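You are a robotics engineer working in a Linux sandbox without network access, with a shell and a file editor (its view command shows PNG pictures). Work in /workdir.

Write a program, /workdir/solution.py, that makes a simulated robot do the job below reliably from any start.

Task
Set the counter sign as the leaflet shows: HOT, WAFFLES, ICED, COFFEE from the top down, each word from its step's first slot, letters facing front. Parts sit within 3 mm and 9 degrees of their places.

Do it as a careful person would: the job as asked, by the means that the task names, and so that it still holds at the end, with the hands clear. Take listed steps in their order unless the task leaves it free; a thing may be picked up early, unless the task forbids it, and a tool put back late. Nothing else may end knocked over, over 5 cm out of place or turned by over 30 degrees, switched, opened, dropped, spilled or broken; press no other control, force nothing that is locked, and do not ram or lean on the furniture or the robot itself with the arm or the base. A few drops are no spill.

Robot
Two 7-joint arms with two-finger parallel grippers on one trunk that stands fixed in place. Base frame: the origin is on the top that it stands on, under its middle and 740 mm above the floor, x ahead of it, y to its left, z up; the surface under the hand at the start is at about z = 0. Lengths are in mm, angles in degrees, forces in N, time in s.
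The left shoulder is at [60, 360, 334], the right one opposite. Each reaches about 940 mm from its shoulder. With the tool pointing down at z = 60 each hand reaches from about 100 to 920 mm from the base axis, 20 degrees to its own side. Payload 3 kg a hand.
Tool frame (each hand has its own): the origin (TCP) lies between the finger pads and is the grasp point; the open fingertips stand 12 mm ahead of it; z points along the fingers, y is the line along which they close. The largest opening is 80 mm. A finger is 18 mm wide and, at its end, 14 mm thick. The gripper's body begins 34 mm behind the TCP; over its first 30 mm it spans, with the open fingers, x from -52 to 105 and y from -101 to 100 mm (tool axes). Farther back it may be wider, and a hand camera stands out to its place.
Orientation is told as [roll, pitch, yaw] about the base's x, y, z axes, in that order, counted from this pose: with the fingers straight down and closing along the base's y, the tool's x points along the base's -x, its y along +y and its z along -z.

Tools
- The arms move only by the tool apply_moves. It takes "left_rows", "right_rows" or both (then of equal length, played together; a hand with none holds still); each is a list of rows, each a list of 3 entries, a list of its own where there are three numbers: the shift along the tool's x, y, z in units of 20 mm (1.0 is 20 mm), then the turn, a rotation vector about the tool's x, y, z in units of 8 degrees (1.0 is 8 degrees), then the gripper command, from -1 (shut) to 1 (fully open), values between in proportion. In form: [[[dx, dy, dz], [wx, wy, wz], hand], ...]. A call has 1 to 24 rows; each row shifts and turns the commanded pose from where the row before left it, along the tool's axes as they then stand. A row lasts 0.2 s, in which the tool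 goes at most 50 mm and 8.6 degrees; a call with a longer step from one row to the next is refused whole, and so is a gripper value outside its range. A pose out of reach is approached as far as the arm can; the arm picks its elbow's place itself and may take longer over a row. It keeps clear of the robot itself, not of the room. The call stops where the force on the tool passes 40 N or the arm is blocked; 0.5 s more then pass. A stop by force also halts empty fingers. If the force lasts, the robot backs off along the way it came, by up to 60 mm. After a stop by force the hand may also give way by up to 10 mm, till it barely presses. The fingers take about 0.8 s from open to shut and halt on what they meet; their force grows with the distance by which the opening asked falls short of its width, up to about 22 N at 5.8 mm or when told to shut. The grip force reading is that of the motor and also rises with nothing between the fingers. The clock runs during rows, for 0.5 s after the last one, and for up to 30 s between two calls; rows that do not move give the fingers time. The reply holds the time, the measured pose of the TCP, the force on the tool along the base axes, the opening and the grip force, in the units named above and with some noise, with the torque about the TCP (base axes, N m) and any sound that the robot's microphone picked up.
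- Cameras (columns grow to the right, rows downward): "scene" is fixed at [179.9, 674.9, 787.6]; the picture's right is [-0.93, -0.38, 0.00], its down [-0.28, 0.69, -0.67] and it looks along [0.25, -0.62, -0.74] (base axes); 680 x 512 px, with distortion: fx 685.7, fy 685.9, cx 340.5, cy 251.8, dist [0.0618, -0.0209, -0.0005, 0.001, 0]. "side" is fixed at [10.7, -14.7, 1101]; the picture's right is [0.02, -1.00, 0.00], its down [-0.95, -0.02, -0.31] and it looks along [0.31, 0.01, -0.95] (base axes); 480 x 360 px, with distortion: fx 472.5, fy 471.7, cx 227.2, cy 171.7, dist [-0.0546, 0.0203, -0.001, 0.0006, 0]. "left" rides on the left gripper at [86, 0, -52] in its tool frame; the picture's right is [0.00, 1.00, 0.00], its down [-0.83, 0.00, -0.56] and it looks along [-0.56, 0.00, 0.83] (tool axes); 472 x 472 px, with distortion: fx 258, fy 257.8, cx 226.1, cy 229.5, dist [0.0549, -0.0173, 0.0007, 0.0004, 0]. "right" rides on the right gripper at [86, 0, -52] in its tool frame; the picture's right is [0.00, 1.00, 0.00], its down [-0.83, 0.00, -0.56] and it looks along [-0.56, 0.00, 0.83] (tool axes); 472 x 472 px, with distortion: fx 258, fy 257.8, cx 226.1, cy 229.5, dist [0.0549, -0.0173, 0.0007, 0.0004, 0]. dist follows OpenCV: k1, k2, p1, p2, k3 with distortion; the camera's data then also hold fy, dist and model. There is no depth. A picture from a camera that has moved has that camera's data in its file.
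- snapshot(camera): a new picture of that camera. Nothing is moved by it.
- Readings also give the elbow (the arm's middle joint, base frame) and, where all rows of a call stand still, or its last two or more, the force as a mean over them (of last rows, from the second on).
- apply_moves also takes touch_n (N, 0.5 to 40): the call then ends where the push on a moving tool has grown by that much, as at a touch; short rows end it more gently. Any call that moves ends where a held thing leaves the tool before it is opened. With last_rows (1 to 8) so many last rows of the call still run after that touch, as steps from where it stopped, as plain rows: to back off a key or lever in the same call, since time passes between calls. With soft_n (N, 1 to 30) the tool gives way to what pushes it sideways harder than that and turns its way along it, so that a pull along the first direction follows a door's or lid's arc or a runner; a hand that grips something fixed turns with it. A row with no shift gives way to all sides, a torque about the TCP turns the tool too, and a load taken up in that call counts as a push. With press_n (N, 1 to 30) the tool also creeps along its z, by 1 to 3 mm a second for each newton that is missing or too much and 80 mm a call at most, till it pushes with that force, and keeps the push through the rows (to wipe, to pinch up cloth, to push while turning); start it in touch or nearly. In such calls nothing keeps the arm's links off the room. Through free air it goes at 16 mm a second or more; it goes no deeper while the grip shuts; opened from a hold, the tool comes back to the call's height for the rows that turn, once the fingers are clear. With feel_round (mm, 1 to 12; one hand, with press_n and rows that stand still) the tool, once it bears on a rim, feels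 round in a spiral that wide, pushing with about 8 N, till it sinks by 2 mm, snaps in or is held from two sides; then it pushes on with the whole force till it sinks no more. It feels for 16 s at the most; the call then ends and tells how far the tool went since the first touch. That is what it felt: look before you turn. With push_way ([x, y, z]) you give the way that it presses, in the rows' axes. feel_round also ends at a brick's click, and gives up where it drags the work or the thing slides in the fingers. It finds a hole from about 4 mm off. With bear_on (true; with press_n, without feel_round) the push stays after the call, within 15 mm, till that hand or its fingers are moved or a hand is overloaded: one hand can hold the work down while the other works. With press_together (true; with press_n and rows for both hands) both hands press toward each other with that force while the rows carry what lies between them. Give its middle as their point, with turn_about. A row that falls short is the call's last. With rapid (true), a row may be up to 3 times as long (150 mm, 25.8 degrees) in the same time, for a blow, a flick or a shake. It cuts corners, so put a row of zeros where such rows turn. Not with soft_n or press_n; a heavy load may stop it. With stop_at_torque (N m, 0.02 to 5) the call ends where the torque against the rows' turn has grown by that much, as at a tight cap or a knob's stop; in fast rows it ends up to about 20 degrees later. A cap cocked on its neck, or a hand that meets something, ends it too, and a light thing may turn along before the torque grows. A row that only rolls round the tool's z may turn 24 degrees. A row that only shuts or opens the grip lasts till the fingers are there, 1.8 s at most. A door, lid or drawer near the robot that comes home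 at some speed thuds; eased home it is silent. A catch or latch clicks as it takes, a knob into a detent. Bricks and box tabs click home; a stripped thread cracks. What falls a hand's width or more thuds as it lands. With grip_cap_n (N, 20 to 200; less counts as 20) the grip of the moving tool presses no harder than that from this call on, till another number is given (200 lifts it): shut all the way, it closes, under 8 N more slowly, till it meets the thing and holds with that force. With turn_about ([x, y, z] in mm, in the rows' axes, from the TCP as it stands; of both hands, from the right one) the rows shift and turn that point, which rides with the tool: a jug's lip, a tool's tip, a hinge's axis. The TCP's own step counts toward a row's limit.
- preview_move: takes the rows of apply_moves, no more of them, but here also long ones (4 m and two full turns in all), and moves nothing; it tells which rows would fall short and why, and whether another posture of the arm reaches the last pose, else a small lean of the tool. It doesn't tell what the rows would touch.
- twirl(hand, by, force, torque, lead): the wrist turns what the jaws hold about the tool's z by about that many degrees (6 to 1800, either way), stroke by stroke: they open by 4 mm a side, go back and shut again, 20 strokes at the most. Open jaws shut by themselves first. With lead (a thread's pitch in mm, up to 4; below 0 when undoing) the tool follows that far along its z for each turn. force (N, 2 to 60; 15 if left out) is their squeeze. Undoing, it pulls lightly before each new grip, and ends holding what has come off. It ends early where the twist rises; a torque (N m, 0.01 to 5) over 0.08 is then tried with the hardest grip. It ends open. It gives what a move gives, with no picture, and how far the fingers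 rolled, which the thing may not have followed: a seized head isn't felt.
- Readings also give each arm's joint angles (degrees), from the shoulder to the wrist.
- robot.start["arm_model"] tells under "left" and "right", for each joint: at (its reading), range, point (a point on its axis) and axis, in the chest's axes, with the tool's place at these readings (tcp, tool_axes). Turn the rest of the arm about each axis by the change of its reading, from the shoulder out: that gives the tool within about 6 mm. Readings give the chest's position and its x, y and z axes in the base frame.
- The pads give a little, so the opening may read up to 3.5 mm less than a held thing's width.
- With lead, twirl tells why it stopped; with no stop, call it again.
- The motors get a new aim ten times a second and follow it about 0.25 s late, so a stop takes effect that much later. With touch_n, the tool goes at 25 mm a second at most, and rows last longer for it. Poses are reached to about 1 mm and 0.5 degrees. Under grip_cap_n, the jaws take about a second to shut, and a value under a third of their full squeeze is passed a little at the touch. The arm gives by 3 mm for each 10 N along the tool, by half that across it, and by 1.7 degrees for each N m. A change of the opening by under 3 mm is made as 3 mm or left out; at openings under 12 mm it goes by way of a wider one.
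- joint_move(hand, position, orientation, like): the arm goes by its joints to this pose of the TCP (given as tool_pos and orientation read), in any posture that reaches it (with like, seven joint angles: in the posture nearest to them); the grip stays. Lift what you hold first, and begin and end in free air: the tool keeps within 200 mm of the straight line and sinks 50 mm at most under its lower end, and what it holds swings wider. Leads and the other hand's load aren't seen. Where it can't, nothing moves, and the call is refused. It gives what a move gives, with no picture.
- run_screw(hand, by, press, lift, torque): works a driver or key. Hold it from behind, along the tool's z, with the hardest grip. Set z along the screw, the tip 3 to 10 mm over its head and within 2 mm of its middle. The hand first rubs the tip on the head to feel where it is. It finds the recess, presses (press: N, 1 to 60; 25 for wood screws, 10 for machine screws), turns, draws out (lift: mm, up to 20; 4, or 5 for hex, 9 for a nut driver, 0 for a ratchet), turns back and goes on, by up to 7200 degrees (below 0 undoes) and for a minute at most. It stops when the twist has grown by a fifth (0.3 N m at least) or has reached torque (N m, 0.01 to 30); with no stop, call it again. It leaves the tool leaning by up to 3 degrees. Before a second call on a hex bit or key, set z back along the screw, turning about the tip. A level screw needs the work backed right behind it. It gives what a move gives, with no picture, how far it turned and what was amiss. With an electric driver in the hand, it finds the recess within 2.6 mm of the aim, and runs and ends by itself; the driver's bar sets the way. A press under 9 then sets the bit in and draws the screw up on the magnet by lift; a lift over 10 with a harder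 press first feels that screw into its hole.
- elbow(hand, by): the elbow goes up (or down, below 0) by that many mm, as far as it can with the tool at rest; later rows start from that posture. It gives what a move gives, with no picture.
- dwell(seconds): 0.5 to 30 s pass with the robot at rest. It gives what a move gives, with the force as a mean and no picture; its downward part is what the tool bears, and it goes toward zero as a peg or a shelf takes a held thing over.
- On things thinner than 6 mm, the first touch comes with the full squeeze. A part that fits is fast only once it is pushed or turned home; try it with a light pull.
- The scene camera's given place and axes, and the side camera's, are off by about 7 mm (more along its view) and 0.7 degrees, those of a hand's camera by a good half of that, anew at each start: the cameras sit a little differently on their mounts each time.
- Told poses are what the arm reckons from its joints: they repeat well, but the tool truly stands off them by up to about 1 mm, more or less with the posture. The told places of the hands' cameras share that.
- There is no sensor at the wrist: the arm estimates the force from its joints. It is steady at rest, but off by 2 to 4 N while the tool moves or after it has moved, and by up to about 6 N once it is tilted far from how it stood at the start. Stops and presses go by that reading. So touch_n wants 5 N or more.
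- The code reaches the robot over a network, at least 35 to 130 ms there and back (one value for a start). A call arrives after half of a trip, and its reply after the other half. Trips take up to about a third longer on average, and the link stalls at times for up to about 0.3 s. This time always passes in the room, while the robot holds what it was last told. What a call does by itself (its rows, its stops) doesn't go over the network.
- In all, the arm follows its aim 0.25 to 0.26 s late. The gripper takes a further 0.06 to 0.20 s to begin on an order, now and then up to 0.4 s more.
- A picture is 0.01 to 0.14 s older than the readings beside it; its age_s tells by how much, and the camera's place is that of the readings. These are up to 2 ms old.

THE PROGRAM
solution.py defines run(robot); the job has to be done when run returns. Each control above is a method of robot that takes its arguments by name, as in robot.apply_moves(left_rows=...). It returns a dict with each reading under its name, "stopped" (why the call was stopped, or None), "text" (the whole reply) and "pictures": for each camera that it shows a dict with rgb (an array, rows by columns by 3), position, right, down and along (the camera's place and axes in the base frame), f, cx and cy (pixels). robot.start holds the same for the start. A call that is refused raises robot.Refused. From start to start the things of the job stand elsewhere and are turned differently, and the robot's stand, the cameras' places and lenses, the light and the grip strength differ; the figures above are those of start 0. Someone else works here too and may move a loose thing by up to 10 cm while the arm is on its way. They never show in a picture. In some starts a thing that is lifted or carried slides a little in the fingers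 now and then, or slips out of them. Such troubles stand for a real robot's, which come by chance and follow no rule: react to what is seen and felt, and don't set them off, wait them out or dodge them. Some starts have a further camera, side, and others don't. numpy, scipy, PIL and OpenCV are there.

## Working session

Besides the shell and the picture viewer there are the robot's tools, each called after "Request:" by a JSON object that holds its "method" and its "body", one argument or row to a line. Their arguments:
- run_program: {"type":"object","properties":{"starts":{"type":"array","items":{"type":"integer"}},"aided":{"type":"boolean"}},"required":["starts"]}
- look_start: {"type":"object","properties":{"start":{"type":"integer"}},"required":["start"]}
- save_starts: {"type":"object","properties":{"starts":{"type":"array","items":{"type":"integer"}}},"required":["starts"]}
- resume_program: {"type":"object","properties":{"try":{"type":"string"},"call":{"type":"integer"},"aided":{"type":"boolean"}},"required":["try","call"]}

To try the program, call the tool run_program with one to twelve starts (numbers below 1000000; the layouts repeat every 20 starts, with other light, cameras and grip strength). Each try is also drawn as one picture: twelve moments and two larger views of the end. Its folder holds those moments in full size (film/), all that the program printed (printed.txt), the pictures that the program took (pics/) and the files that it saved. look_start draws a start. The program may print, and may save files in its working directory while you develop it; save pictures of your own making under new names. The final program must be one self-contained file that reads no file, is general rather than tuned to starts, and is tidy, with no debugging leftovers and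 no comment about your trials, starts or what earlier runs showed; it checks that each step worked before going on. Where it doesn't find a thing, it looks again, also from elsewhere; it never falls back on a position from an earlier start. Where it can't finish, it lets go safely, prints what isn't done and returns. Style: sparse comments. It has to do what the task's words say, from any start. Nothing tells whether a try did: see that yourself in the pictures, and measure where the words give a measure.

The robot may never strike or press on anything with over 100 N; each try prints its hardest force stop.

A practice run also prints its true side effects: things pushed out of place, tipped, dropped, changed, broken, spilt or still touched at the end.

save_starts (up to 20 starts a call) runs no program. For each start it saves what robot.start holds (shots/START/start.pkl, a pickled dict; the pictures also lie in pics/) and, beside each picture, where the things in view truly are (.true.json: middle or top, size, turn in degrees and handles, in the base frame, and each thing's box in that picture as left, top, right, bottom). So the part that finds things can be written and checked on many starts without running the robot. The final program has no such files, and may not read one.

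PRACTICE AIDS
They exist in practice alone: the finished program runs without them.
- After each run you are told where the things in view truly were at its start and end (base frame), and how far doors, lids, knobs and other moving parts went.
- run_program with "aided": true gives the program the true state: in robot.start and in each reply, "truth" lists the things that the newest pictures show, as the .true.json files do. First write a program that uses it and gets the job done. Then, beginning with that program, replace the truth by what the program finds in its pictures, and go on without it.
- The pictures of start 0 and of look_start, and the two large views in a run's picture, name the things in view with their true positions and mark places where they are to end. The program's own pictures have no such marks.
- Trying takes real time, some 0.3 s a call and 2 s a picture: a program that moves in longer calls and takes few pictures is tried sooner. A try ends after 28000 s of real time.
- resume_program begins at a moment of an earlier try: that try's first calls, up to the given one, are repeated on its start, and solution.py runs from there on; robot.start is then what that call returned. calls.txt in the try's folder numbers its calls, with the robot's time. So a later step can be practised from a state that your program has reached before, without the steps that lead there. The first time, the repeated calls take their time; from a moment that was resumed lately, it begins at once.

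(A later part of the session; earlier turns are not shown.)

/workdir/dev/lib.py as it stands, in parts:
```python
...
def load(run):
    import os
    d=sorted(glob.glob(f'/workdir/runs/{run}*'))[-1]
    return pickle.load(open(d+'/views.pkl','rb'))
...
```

```bash
cd /workdir; cat > dev/words2.py <<'E'
import sys,glob,cv2,numpy as np,json,re,os
def wood(f):
    im=cv2.imread(f).astype(float)[:330]+5
    return ((im[...,2]/im[...,1]>1.45)&(im[...,2]>15)).mean()
rows=[]
for d in sorted(glob.glob(f'/workdir/runs/{sys.argv[1]}')):
    calls=[l.split()[-1] for l in open(d+'/calls.txt') if l[0].isdigit()]
    ims=[]
    for f in sorted(glob.glob(d+'/pics/*.png'),key=lambda p:int(re.match(r'\d+',os.path.basename(p)).group())):
        n=int(re.match(r'\d+',os.path.basename(f)).group()); j=json.load(open(f[:-3]+'json')); j=j.get('camera',j)
        p,a=np.array(j['position']),np.array(j['along']); hit=p+a*(80-p[2])/a[2]
        if n>150 and abs(abs(a[2])-.827)>.025 and p[2]>185 and abs(hit[1])<150 and a[0]>-.2: ims.append(f)
    out=[]
    for f in ims[-4:]:
        im=cv2.rotate(cv2.imread(f),cv2.ROTATE_180).astype(np.float32)
        im=(255*np.clip(im/np.percentile(im,99),0,1)**.75).astype(np.uint8)[150:]
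        out.append(cv2.resize(im,(250,170),interpolation=cv2.INTER_AREA))
    while len(out)<4: out.append(np.zeros((170,250,3),np.uint8))
    r=np.hstack(out); cv2.putText(r,d.split('start')[1]+' (%d)'%len(ims),(5,18),0,.6,(0,0,255),2); rows.append(r)
while len(rows)%2: rows.append(rows[0]*0)
cv2.imwrite('/workdir/view/words.png',np.vstack([np.hstack(rows[i:i+2]) for i in range(0,len(rows),2)]))
E
python3 dev/words.py 039; python3 dev/words2.py '03[89]_*'; cat runs/03[89]_*/printed.txt | sort | uniq -c; md5sum solution.py runs/039_start49199/solution.py; grep -n '#' solution.py | grep -v -- '-----' | cut -c1-150; grep -nE 'open\(|pickle|truth|import ' solution.py
```

```text
     22 COFFEE is set.
     22 HOT is set.
     22 ICED is set.
     22 WAFFLES is set.
c084e45c647a0408949af16c6b07a7b6  solution.py
c084e45c647a0408949af16c6b07a7b6  runs/039_start49199/solution.py
16:WORDS = ("COFFEE", "ICED", "WAFFLES", "HOT")  # the leaflet's order, from the lowest step up
21:TILE_CHAMFER = 2.0  # round the foot
35:FINGERTIP = 12.4  # ahead of the TCP
36:GRIP_DEPTH = 9.5  # of the fingertips under a tile's top; deeper, the hand would hit the steps
38:EDGE_NOISE = 0.3  # pixels
532:STROKES = {  # middle lines on the tile's front, from its centre
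652:FIXTURES = [(pose((0, 0, -50)), np.array([2000.0, 2000.0, 50.0])),  # the table
653:            (pose((0, 0, 35)), np.array([55.0, 55.0, 35.0])),  # the robot's camera mast
745:                   spread(np.linspace(elbow, wrist, 5)).min(axis=0) - 125,  # from the camera mast
746:                   spread(flange - self.shoulder * (1, -1, 1)) - 203,  # from the other arm
824:        self.gate = tool_pose((450, 0, 270), -45 * self.side)  # in free air before the robot
827:        self.aim, self.opening = self.tool, 80.0  # as last commanded
828:        self.busy = True  # not out of the other arm's way
829:        self.held = self.grip = None  # the tile in the fingers, and the grip as it was planned
830:        self.hold = None  # the tool's pose on that tile, as last seen
882:            # The robot keeps its own aim; single readings scatter round it.
906:        except Trouble:  # rows may go closer to the robot itself
1159:            core = core[core[:, 2] > fit.frame[2, 3] - 10]  # the foot may be in a slot
1183:# Room for a grip: the opening beyond the tile's width, the margins of the fingers and of the hand.
1185:MOST_MOVES = 12  # of one tile
1260:        # A canted hand rocks the tile over its foot as the fingers close.
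1383:    # The fingertips lead and push low on the riser, as the stand would rock if pushed higher.
1477:        self.proved = set()  # the steps whose words have been read back
1480:        self.scans = []  # places still to be searched for missing tiles
1897:        except Exception as trouble:  # whatever went wrong, the hands have to get clear
6:import contextlib
7:import copy
8:import itertools
9:from collections import Counter
11:import cv2
12:import numpy as np
13:from scipy import ndimage
14:from scipy.spatial.transform import Rotation
```

View /workdir/view/words.png

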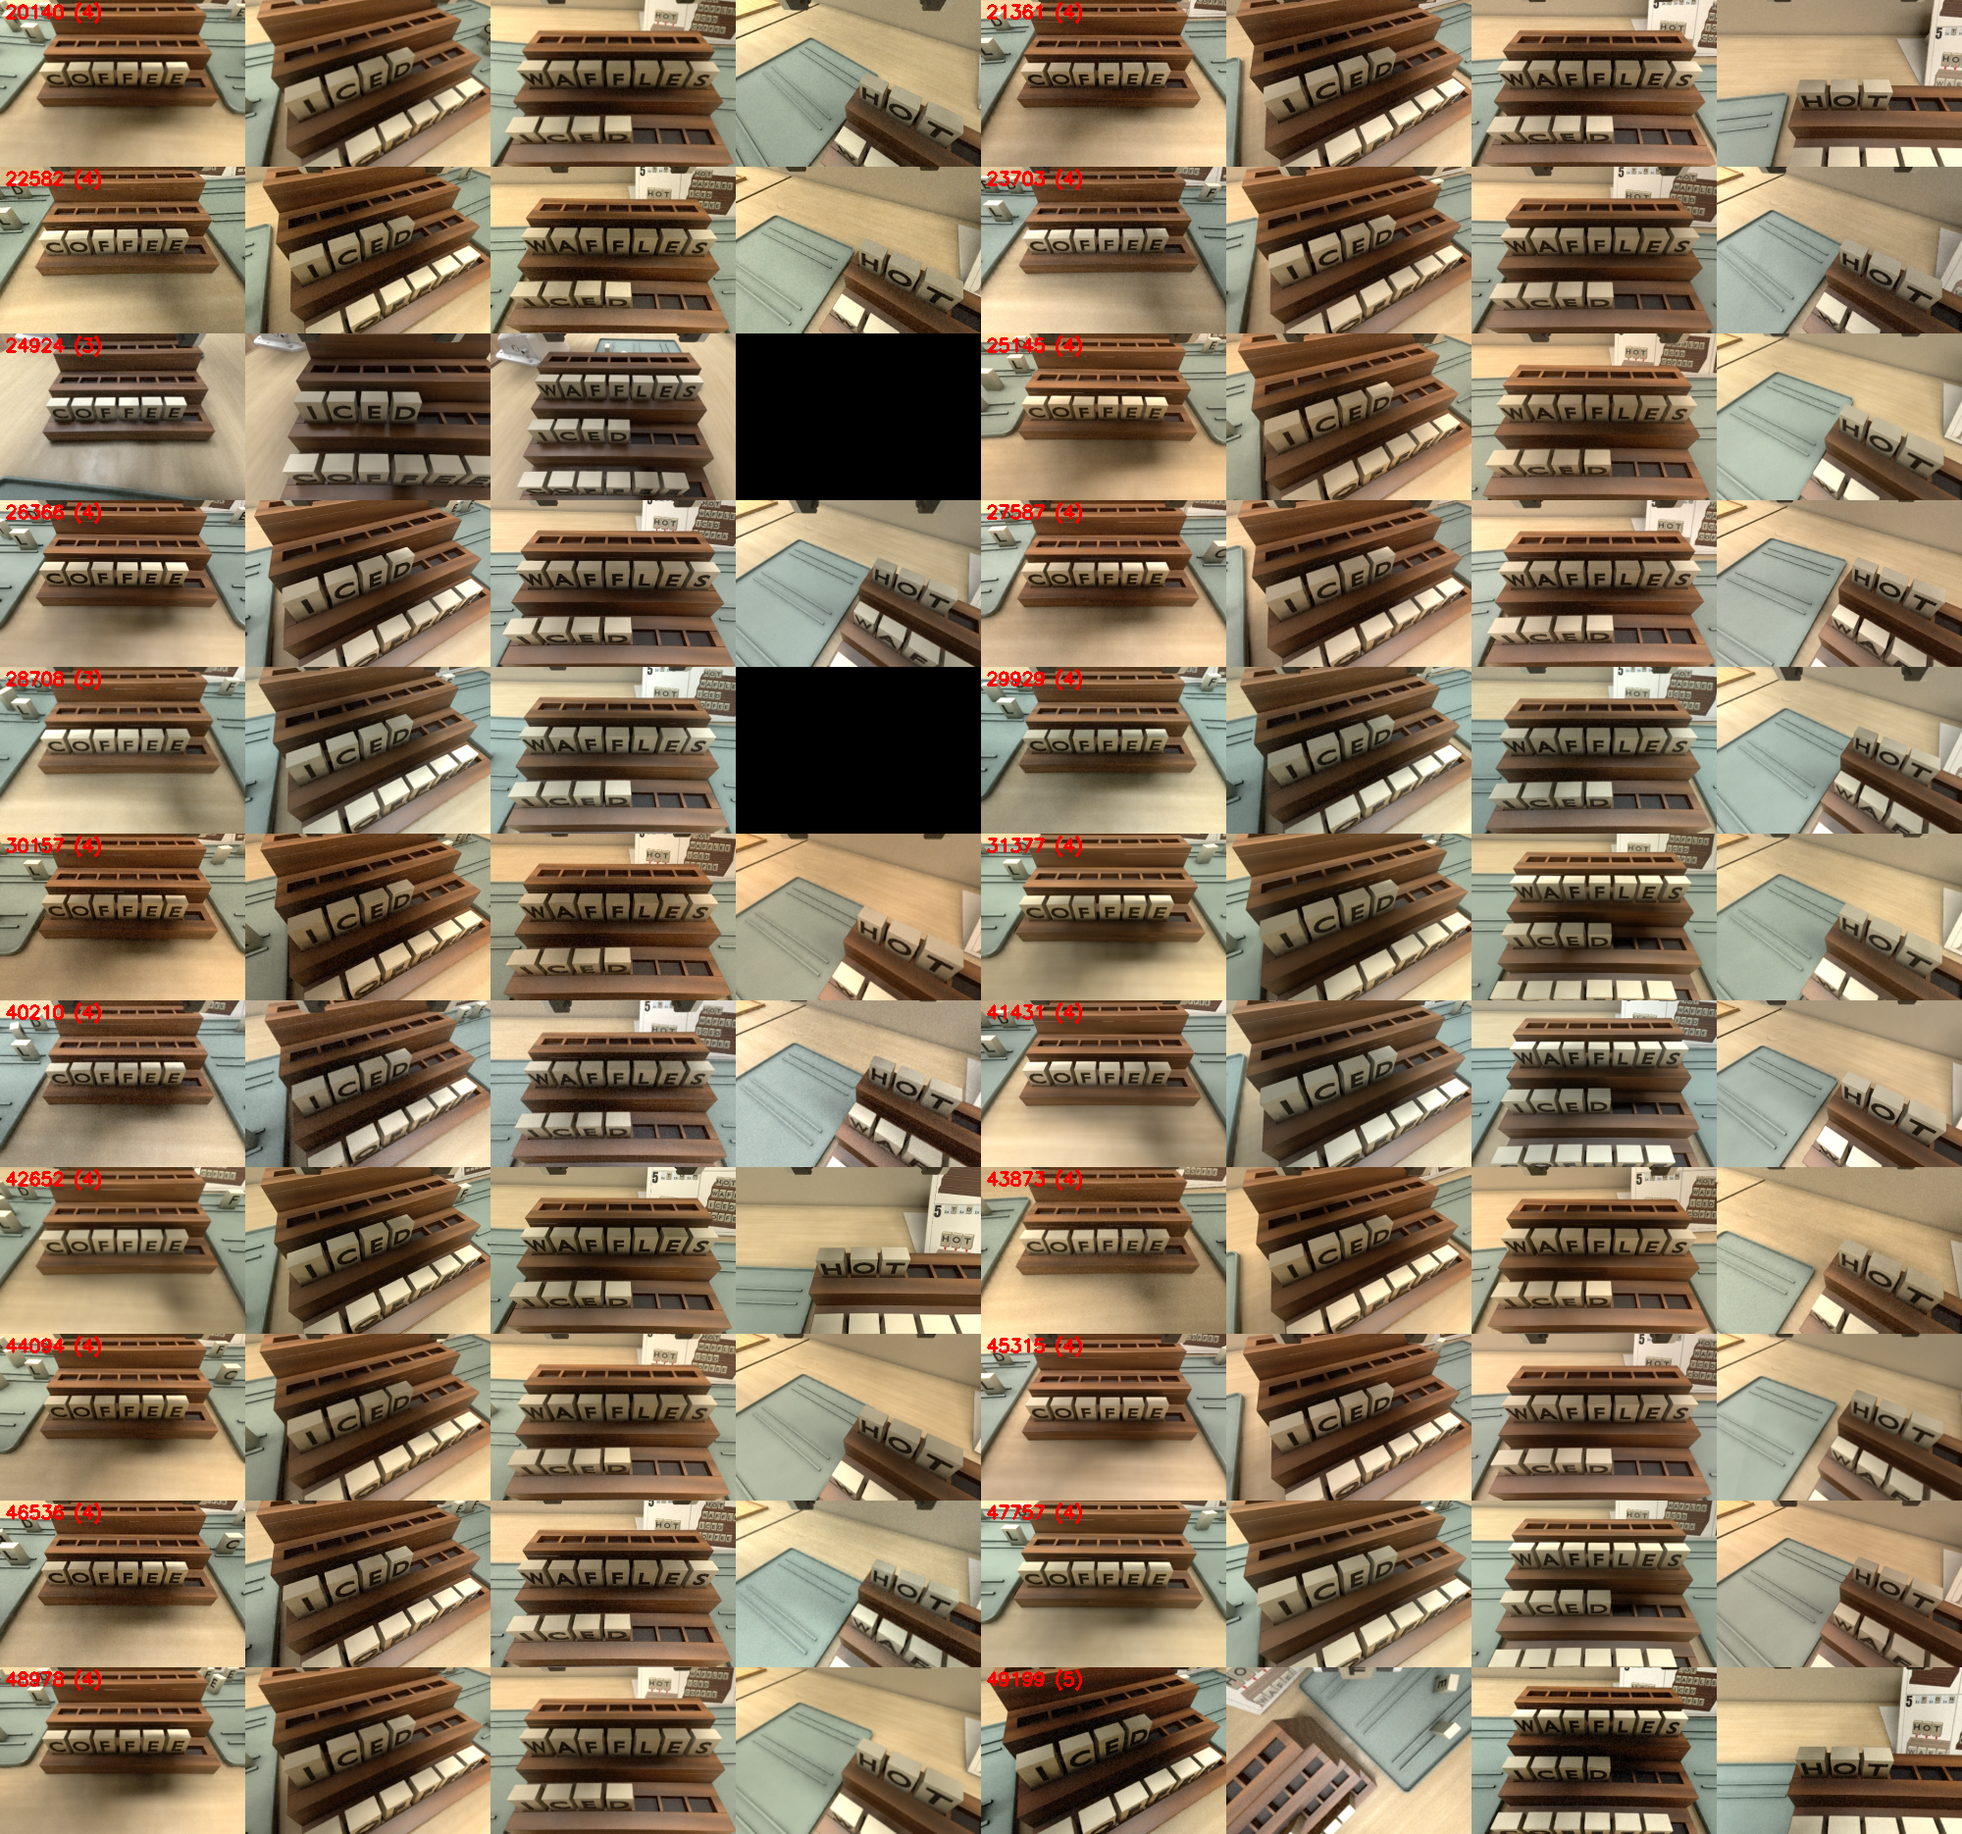

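View /workdir/view/last.png

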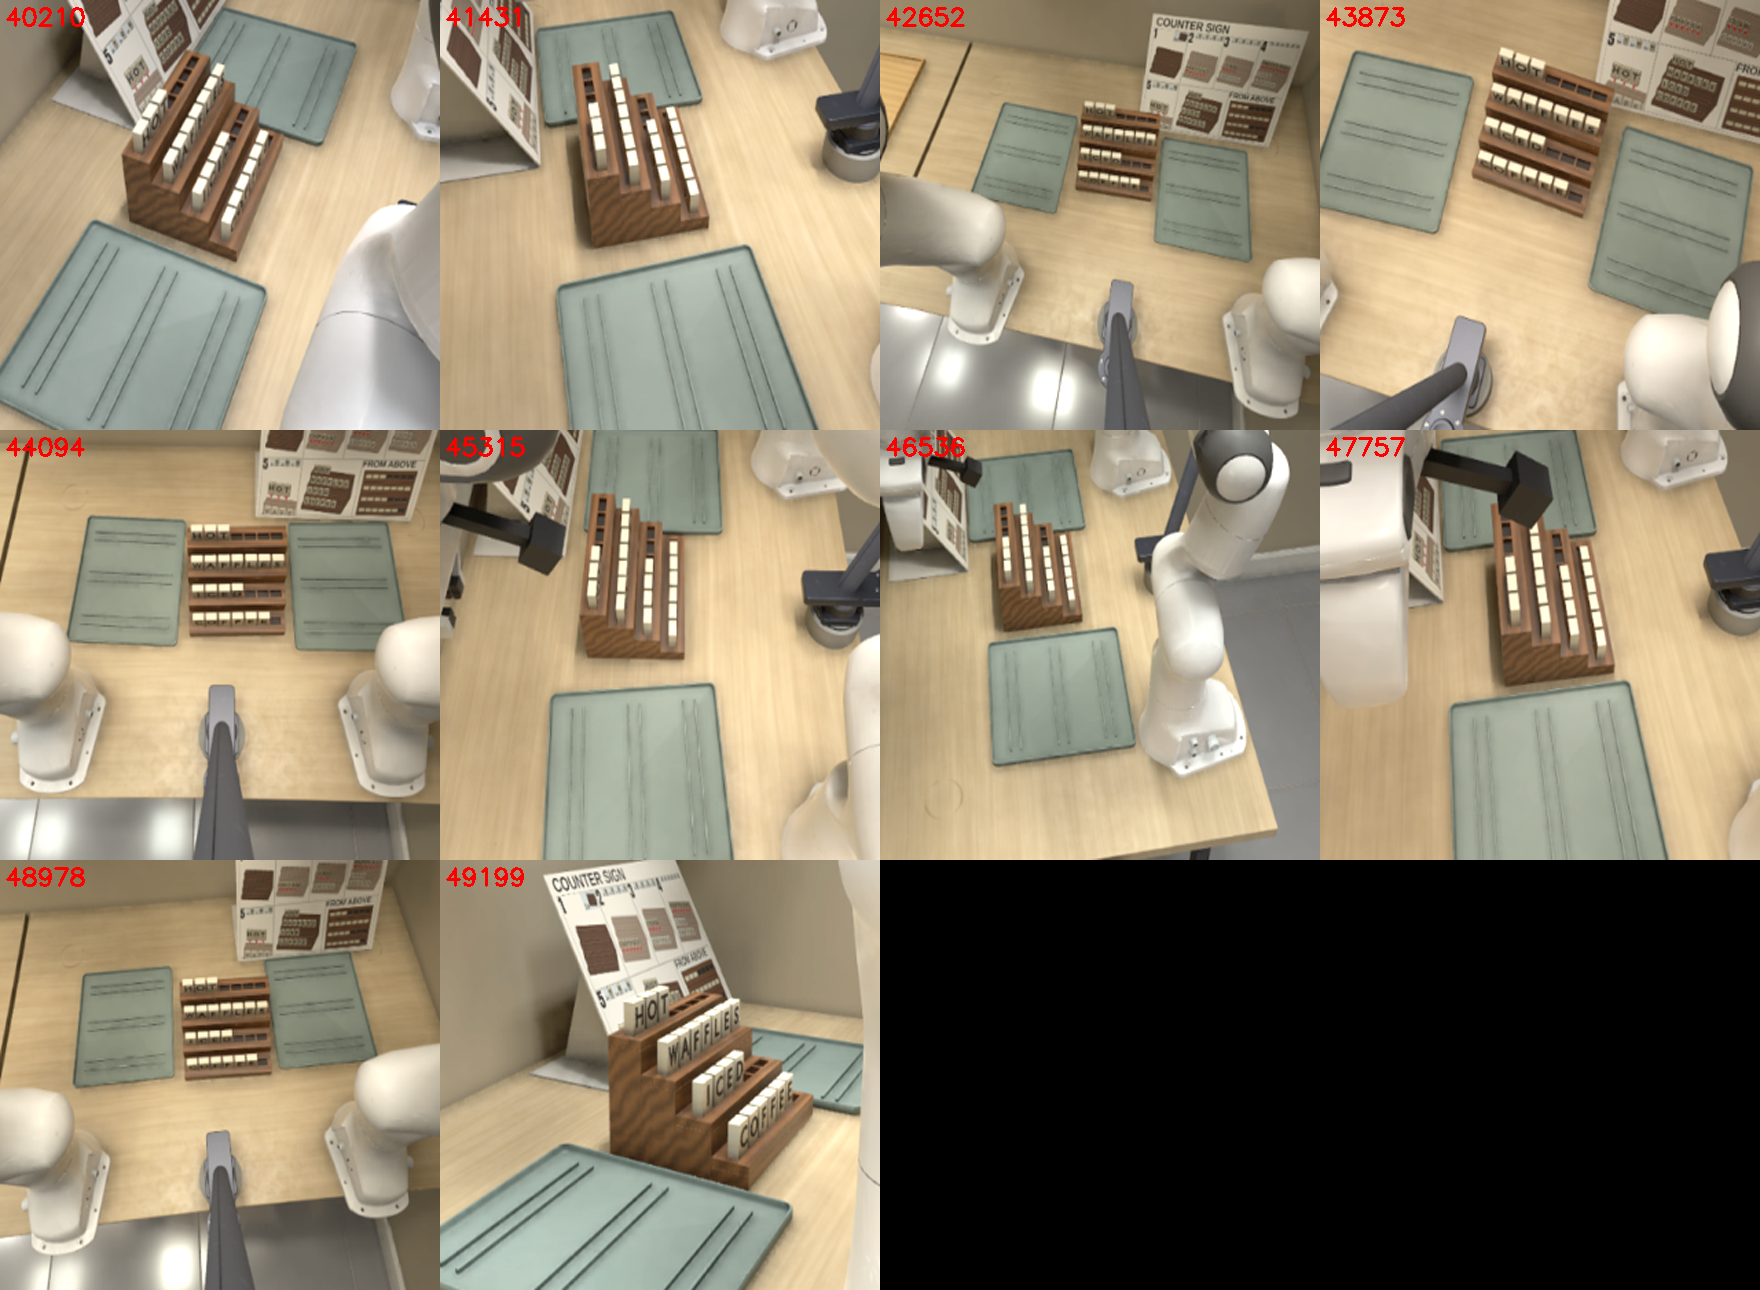

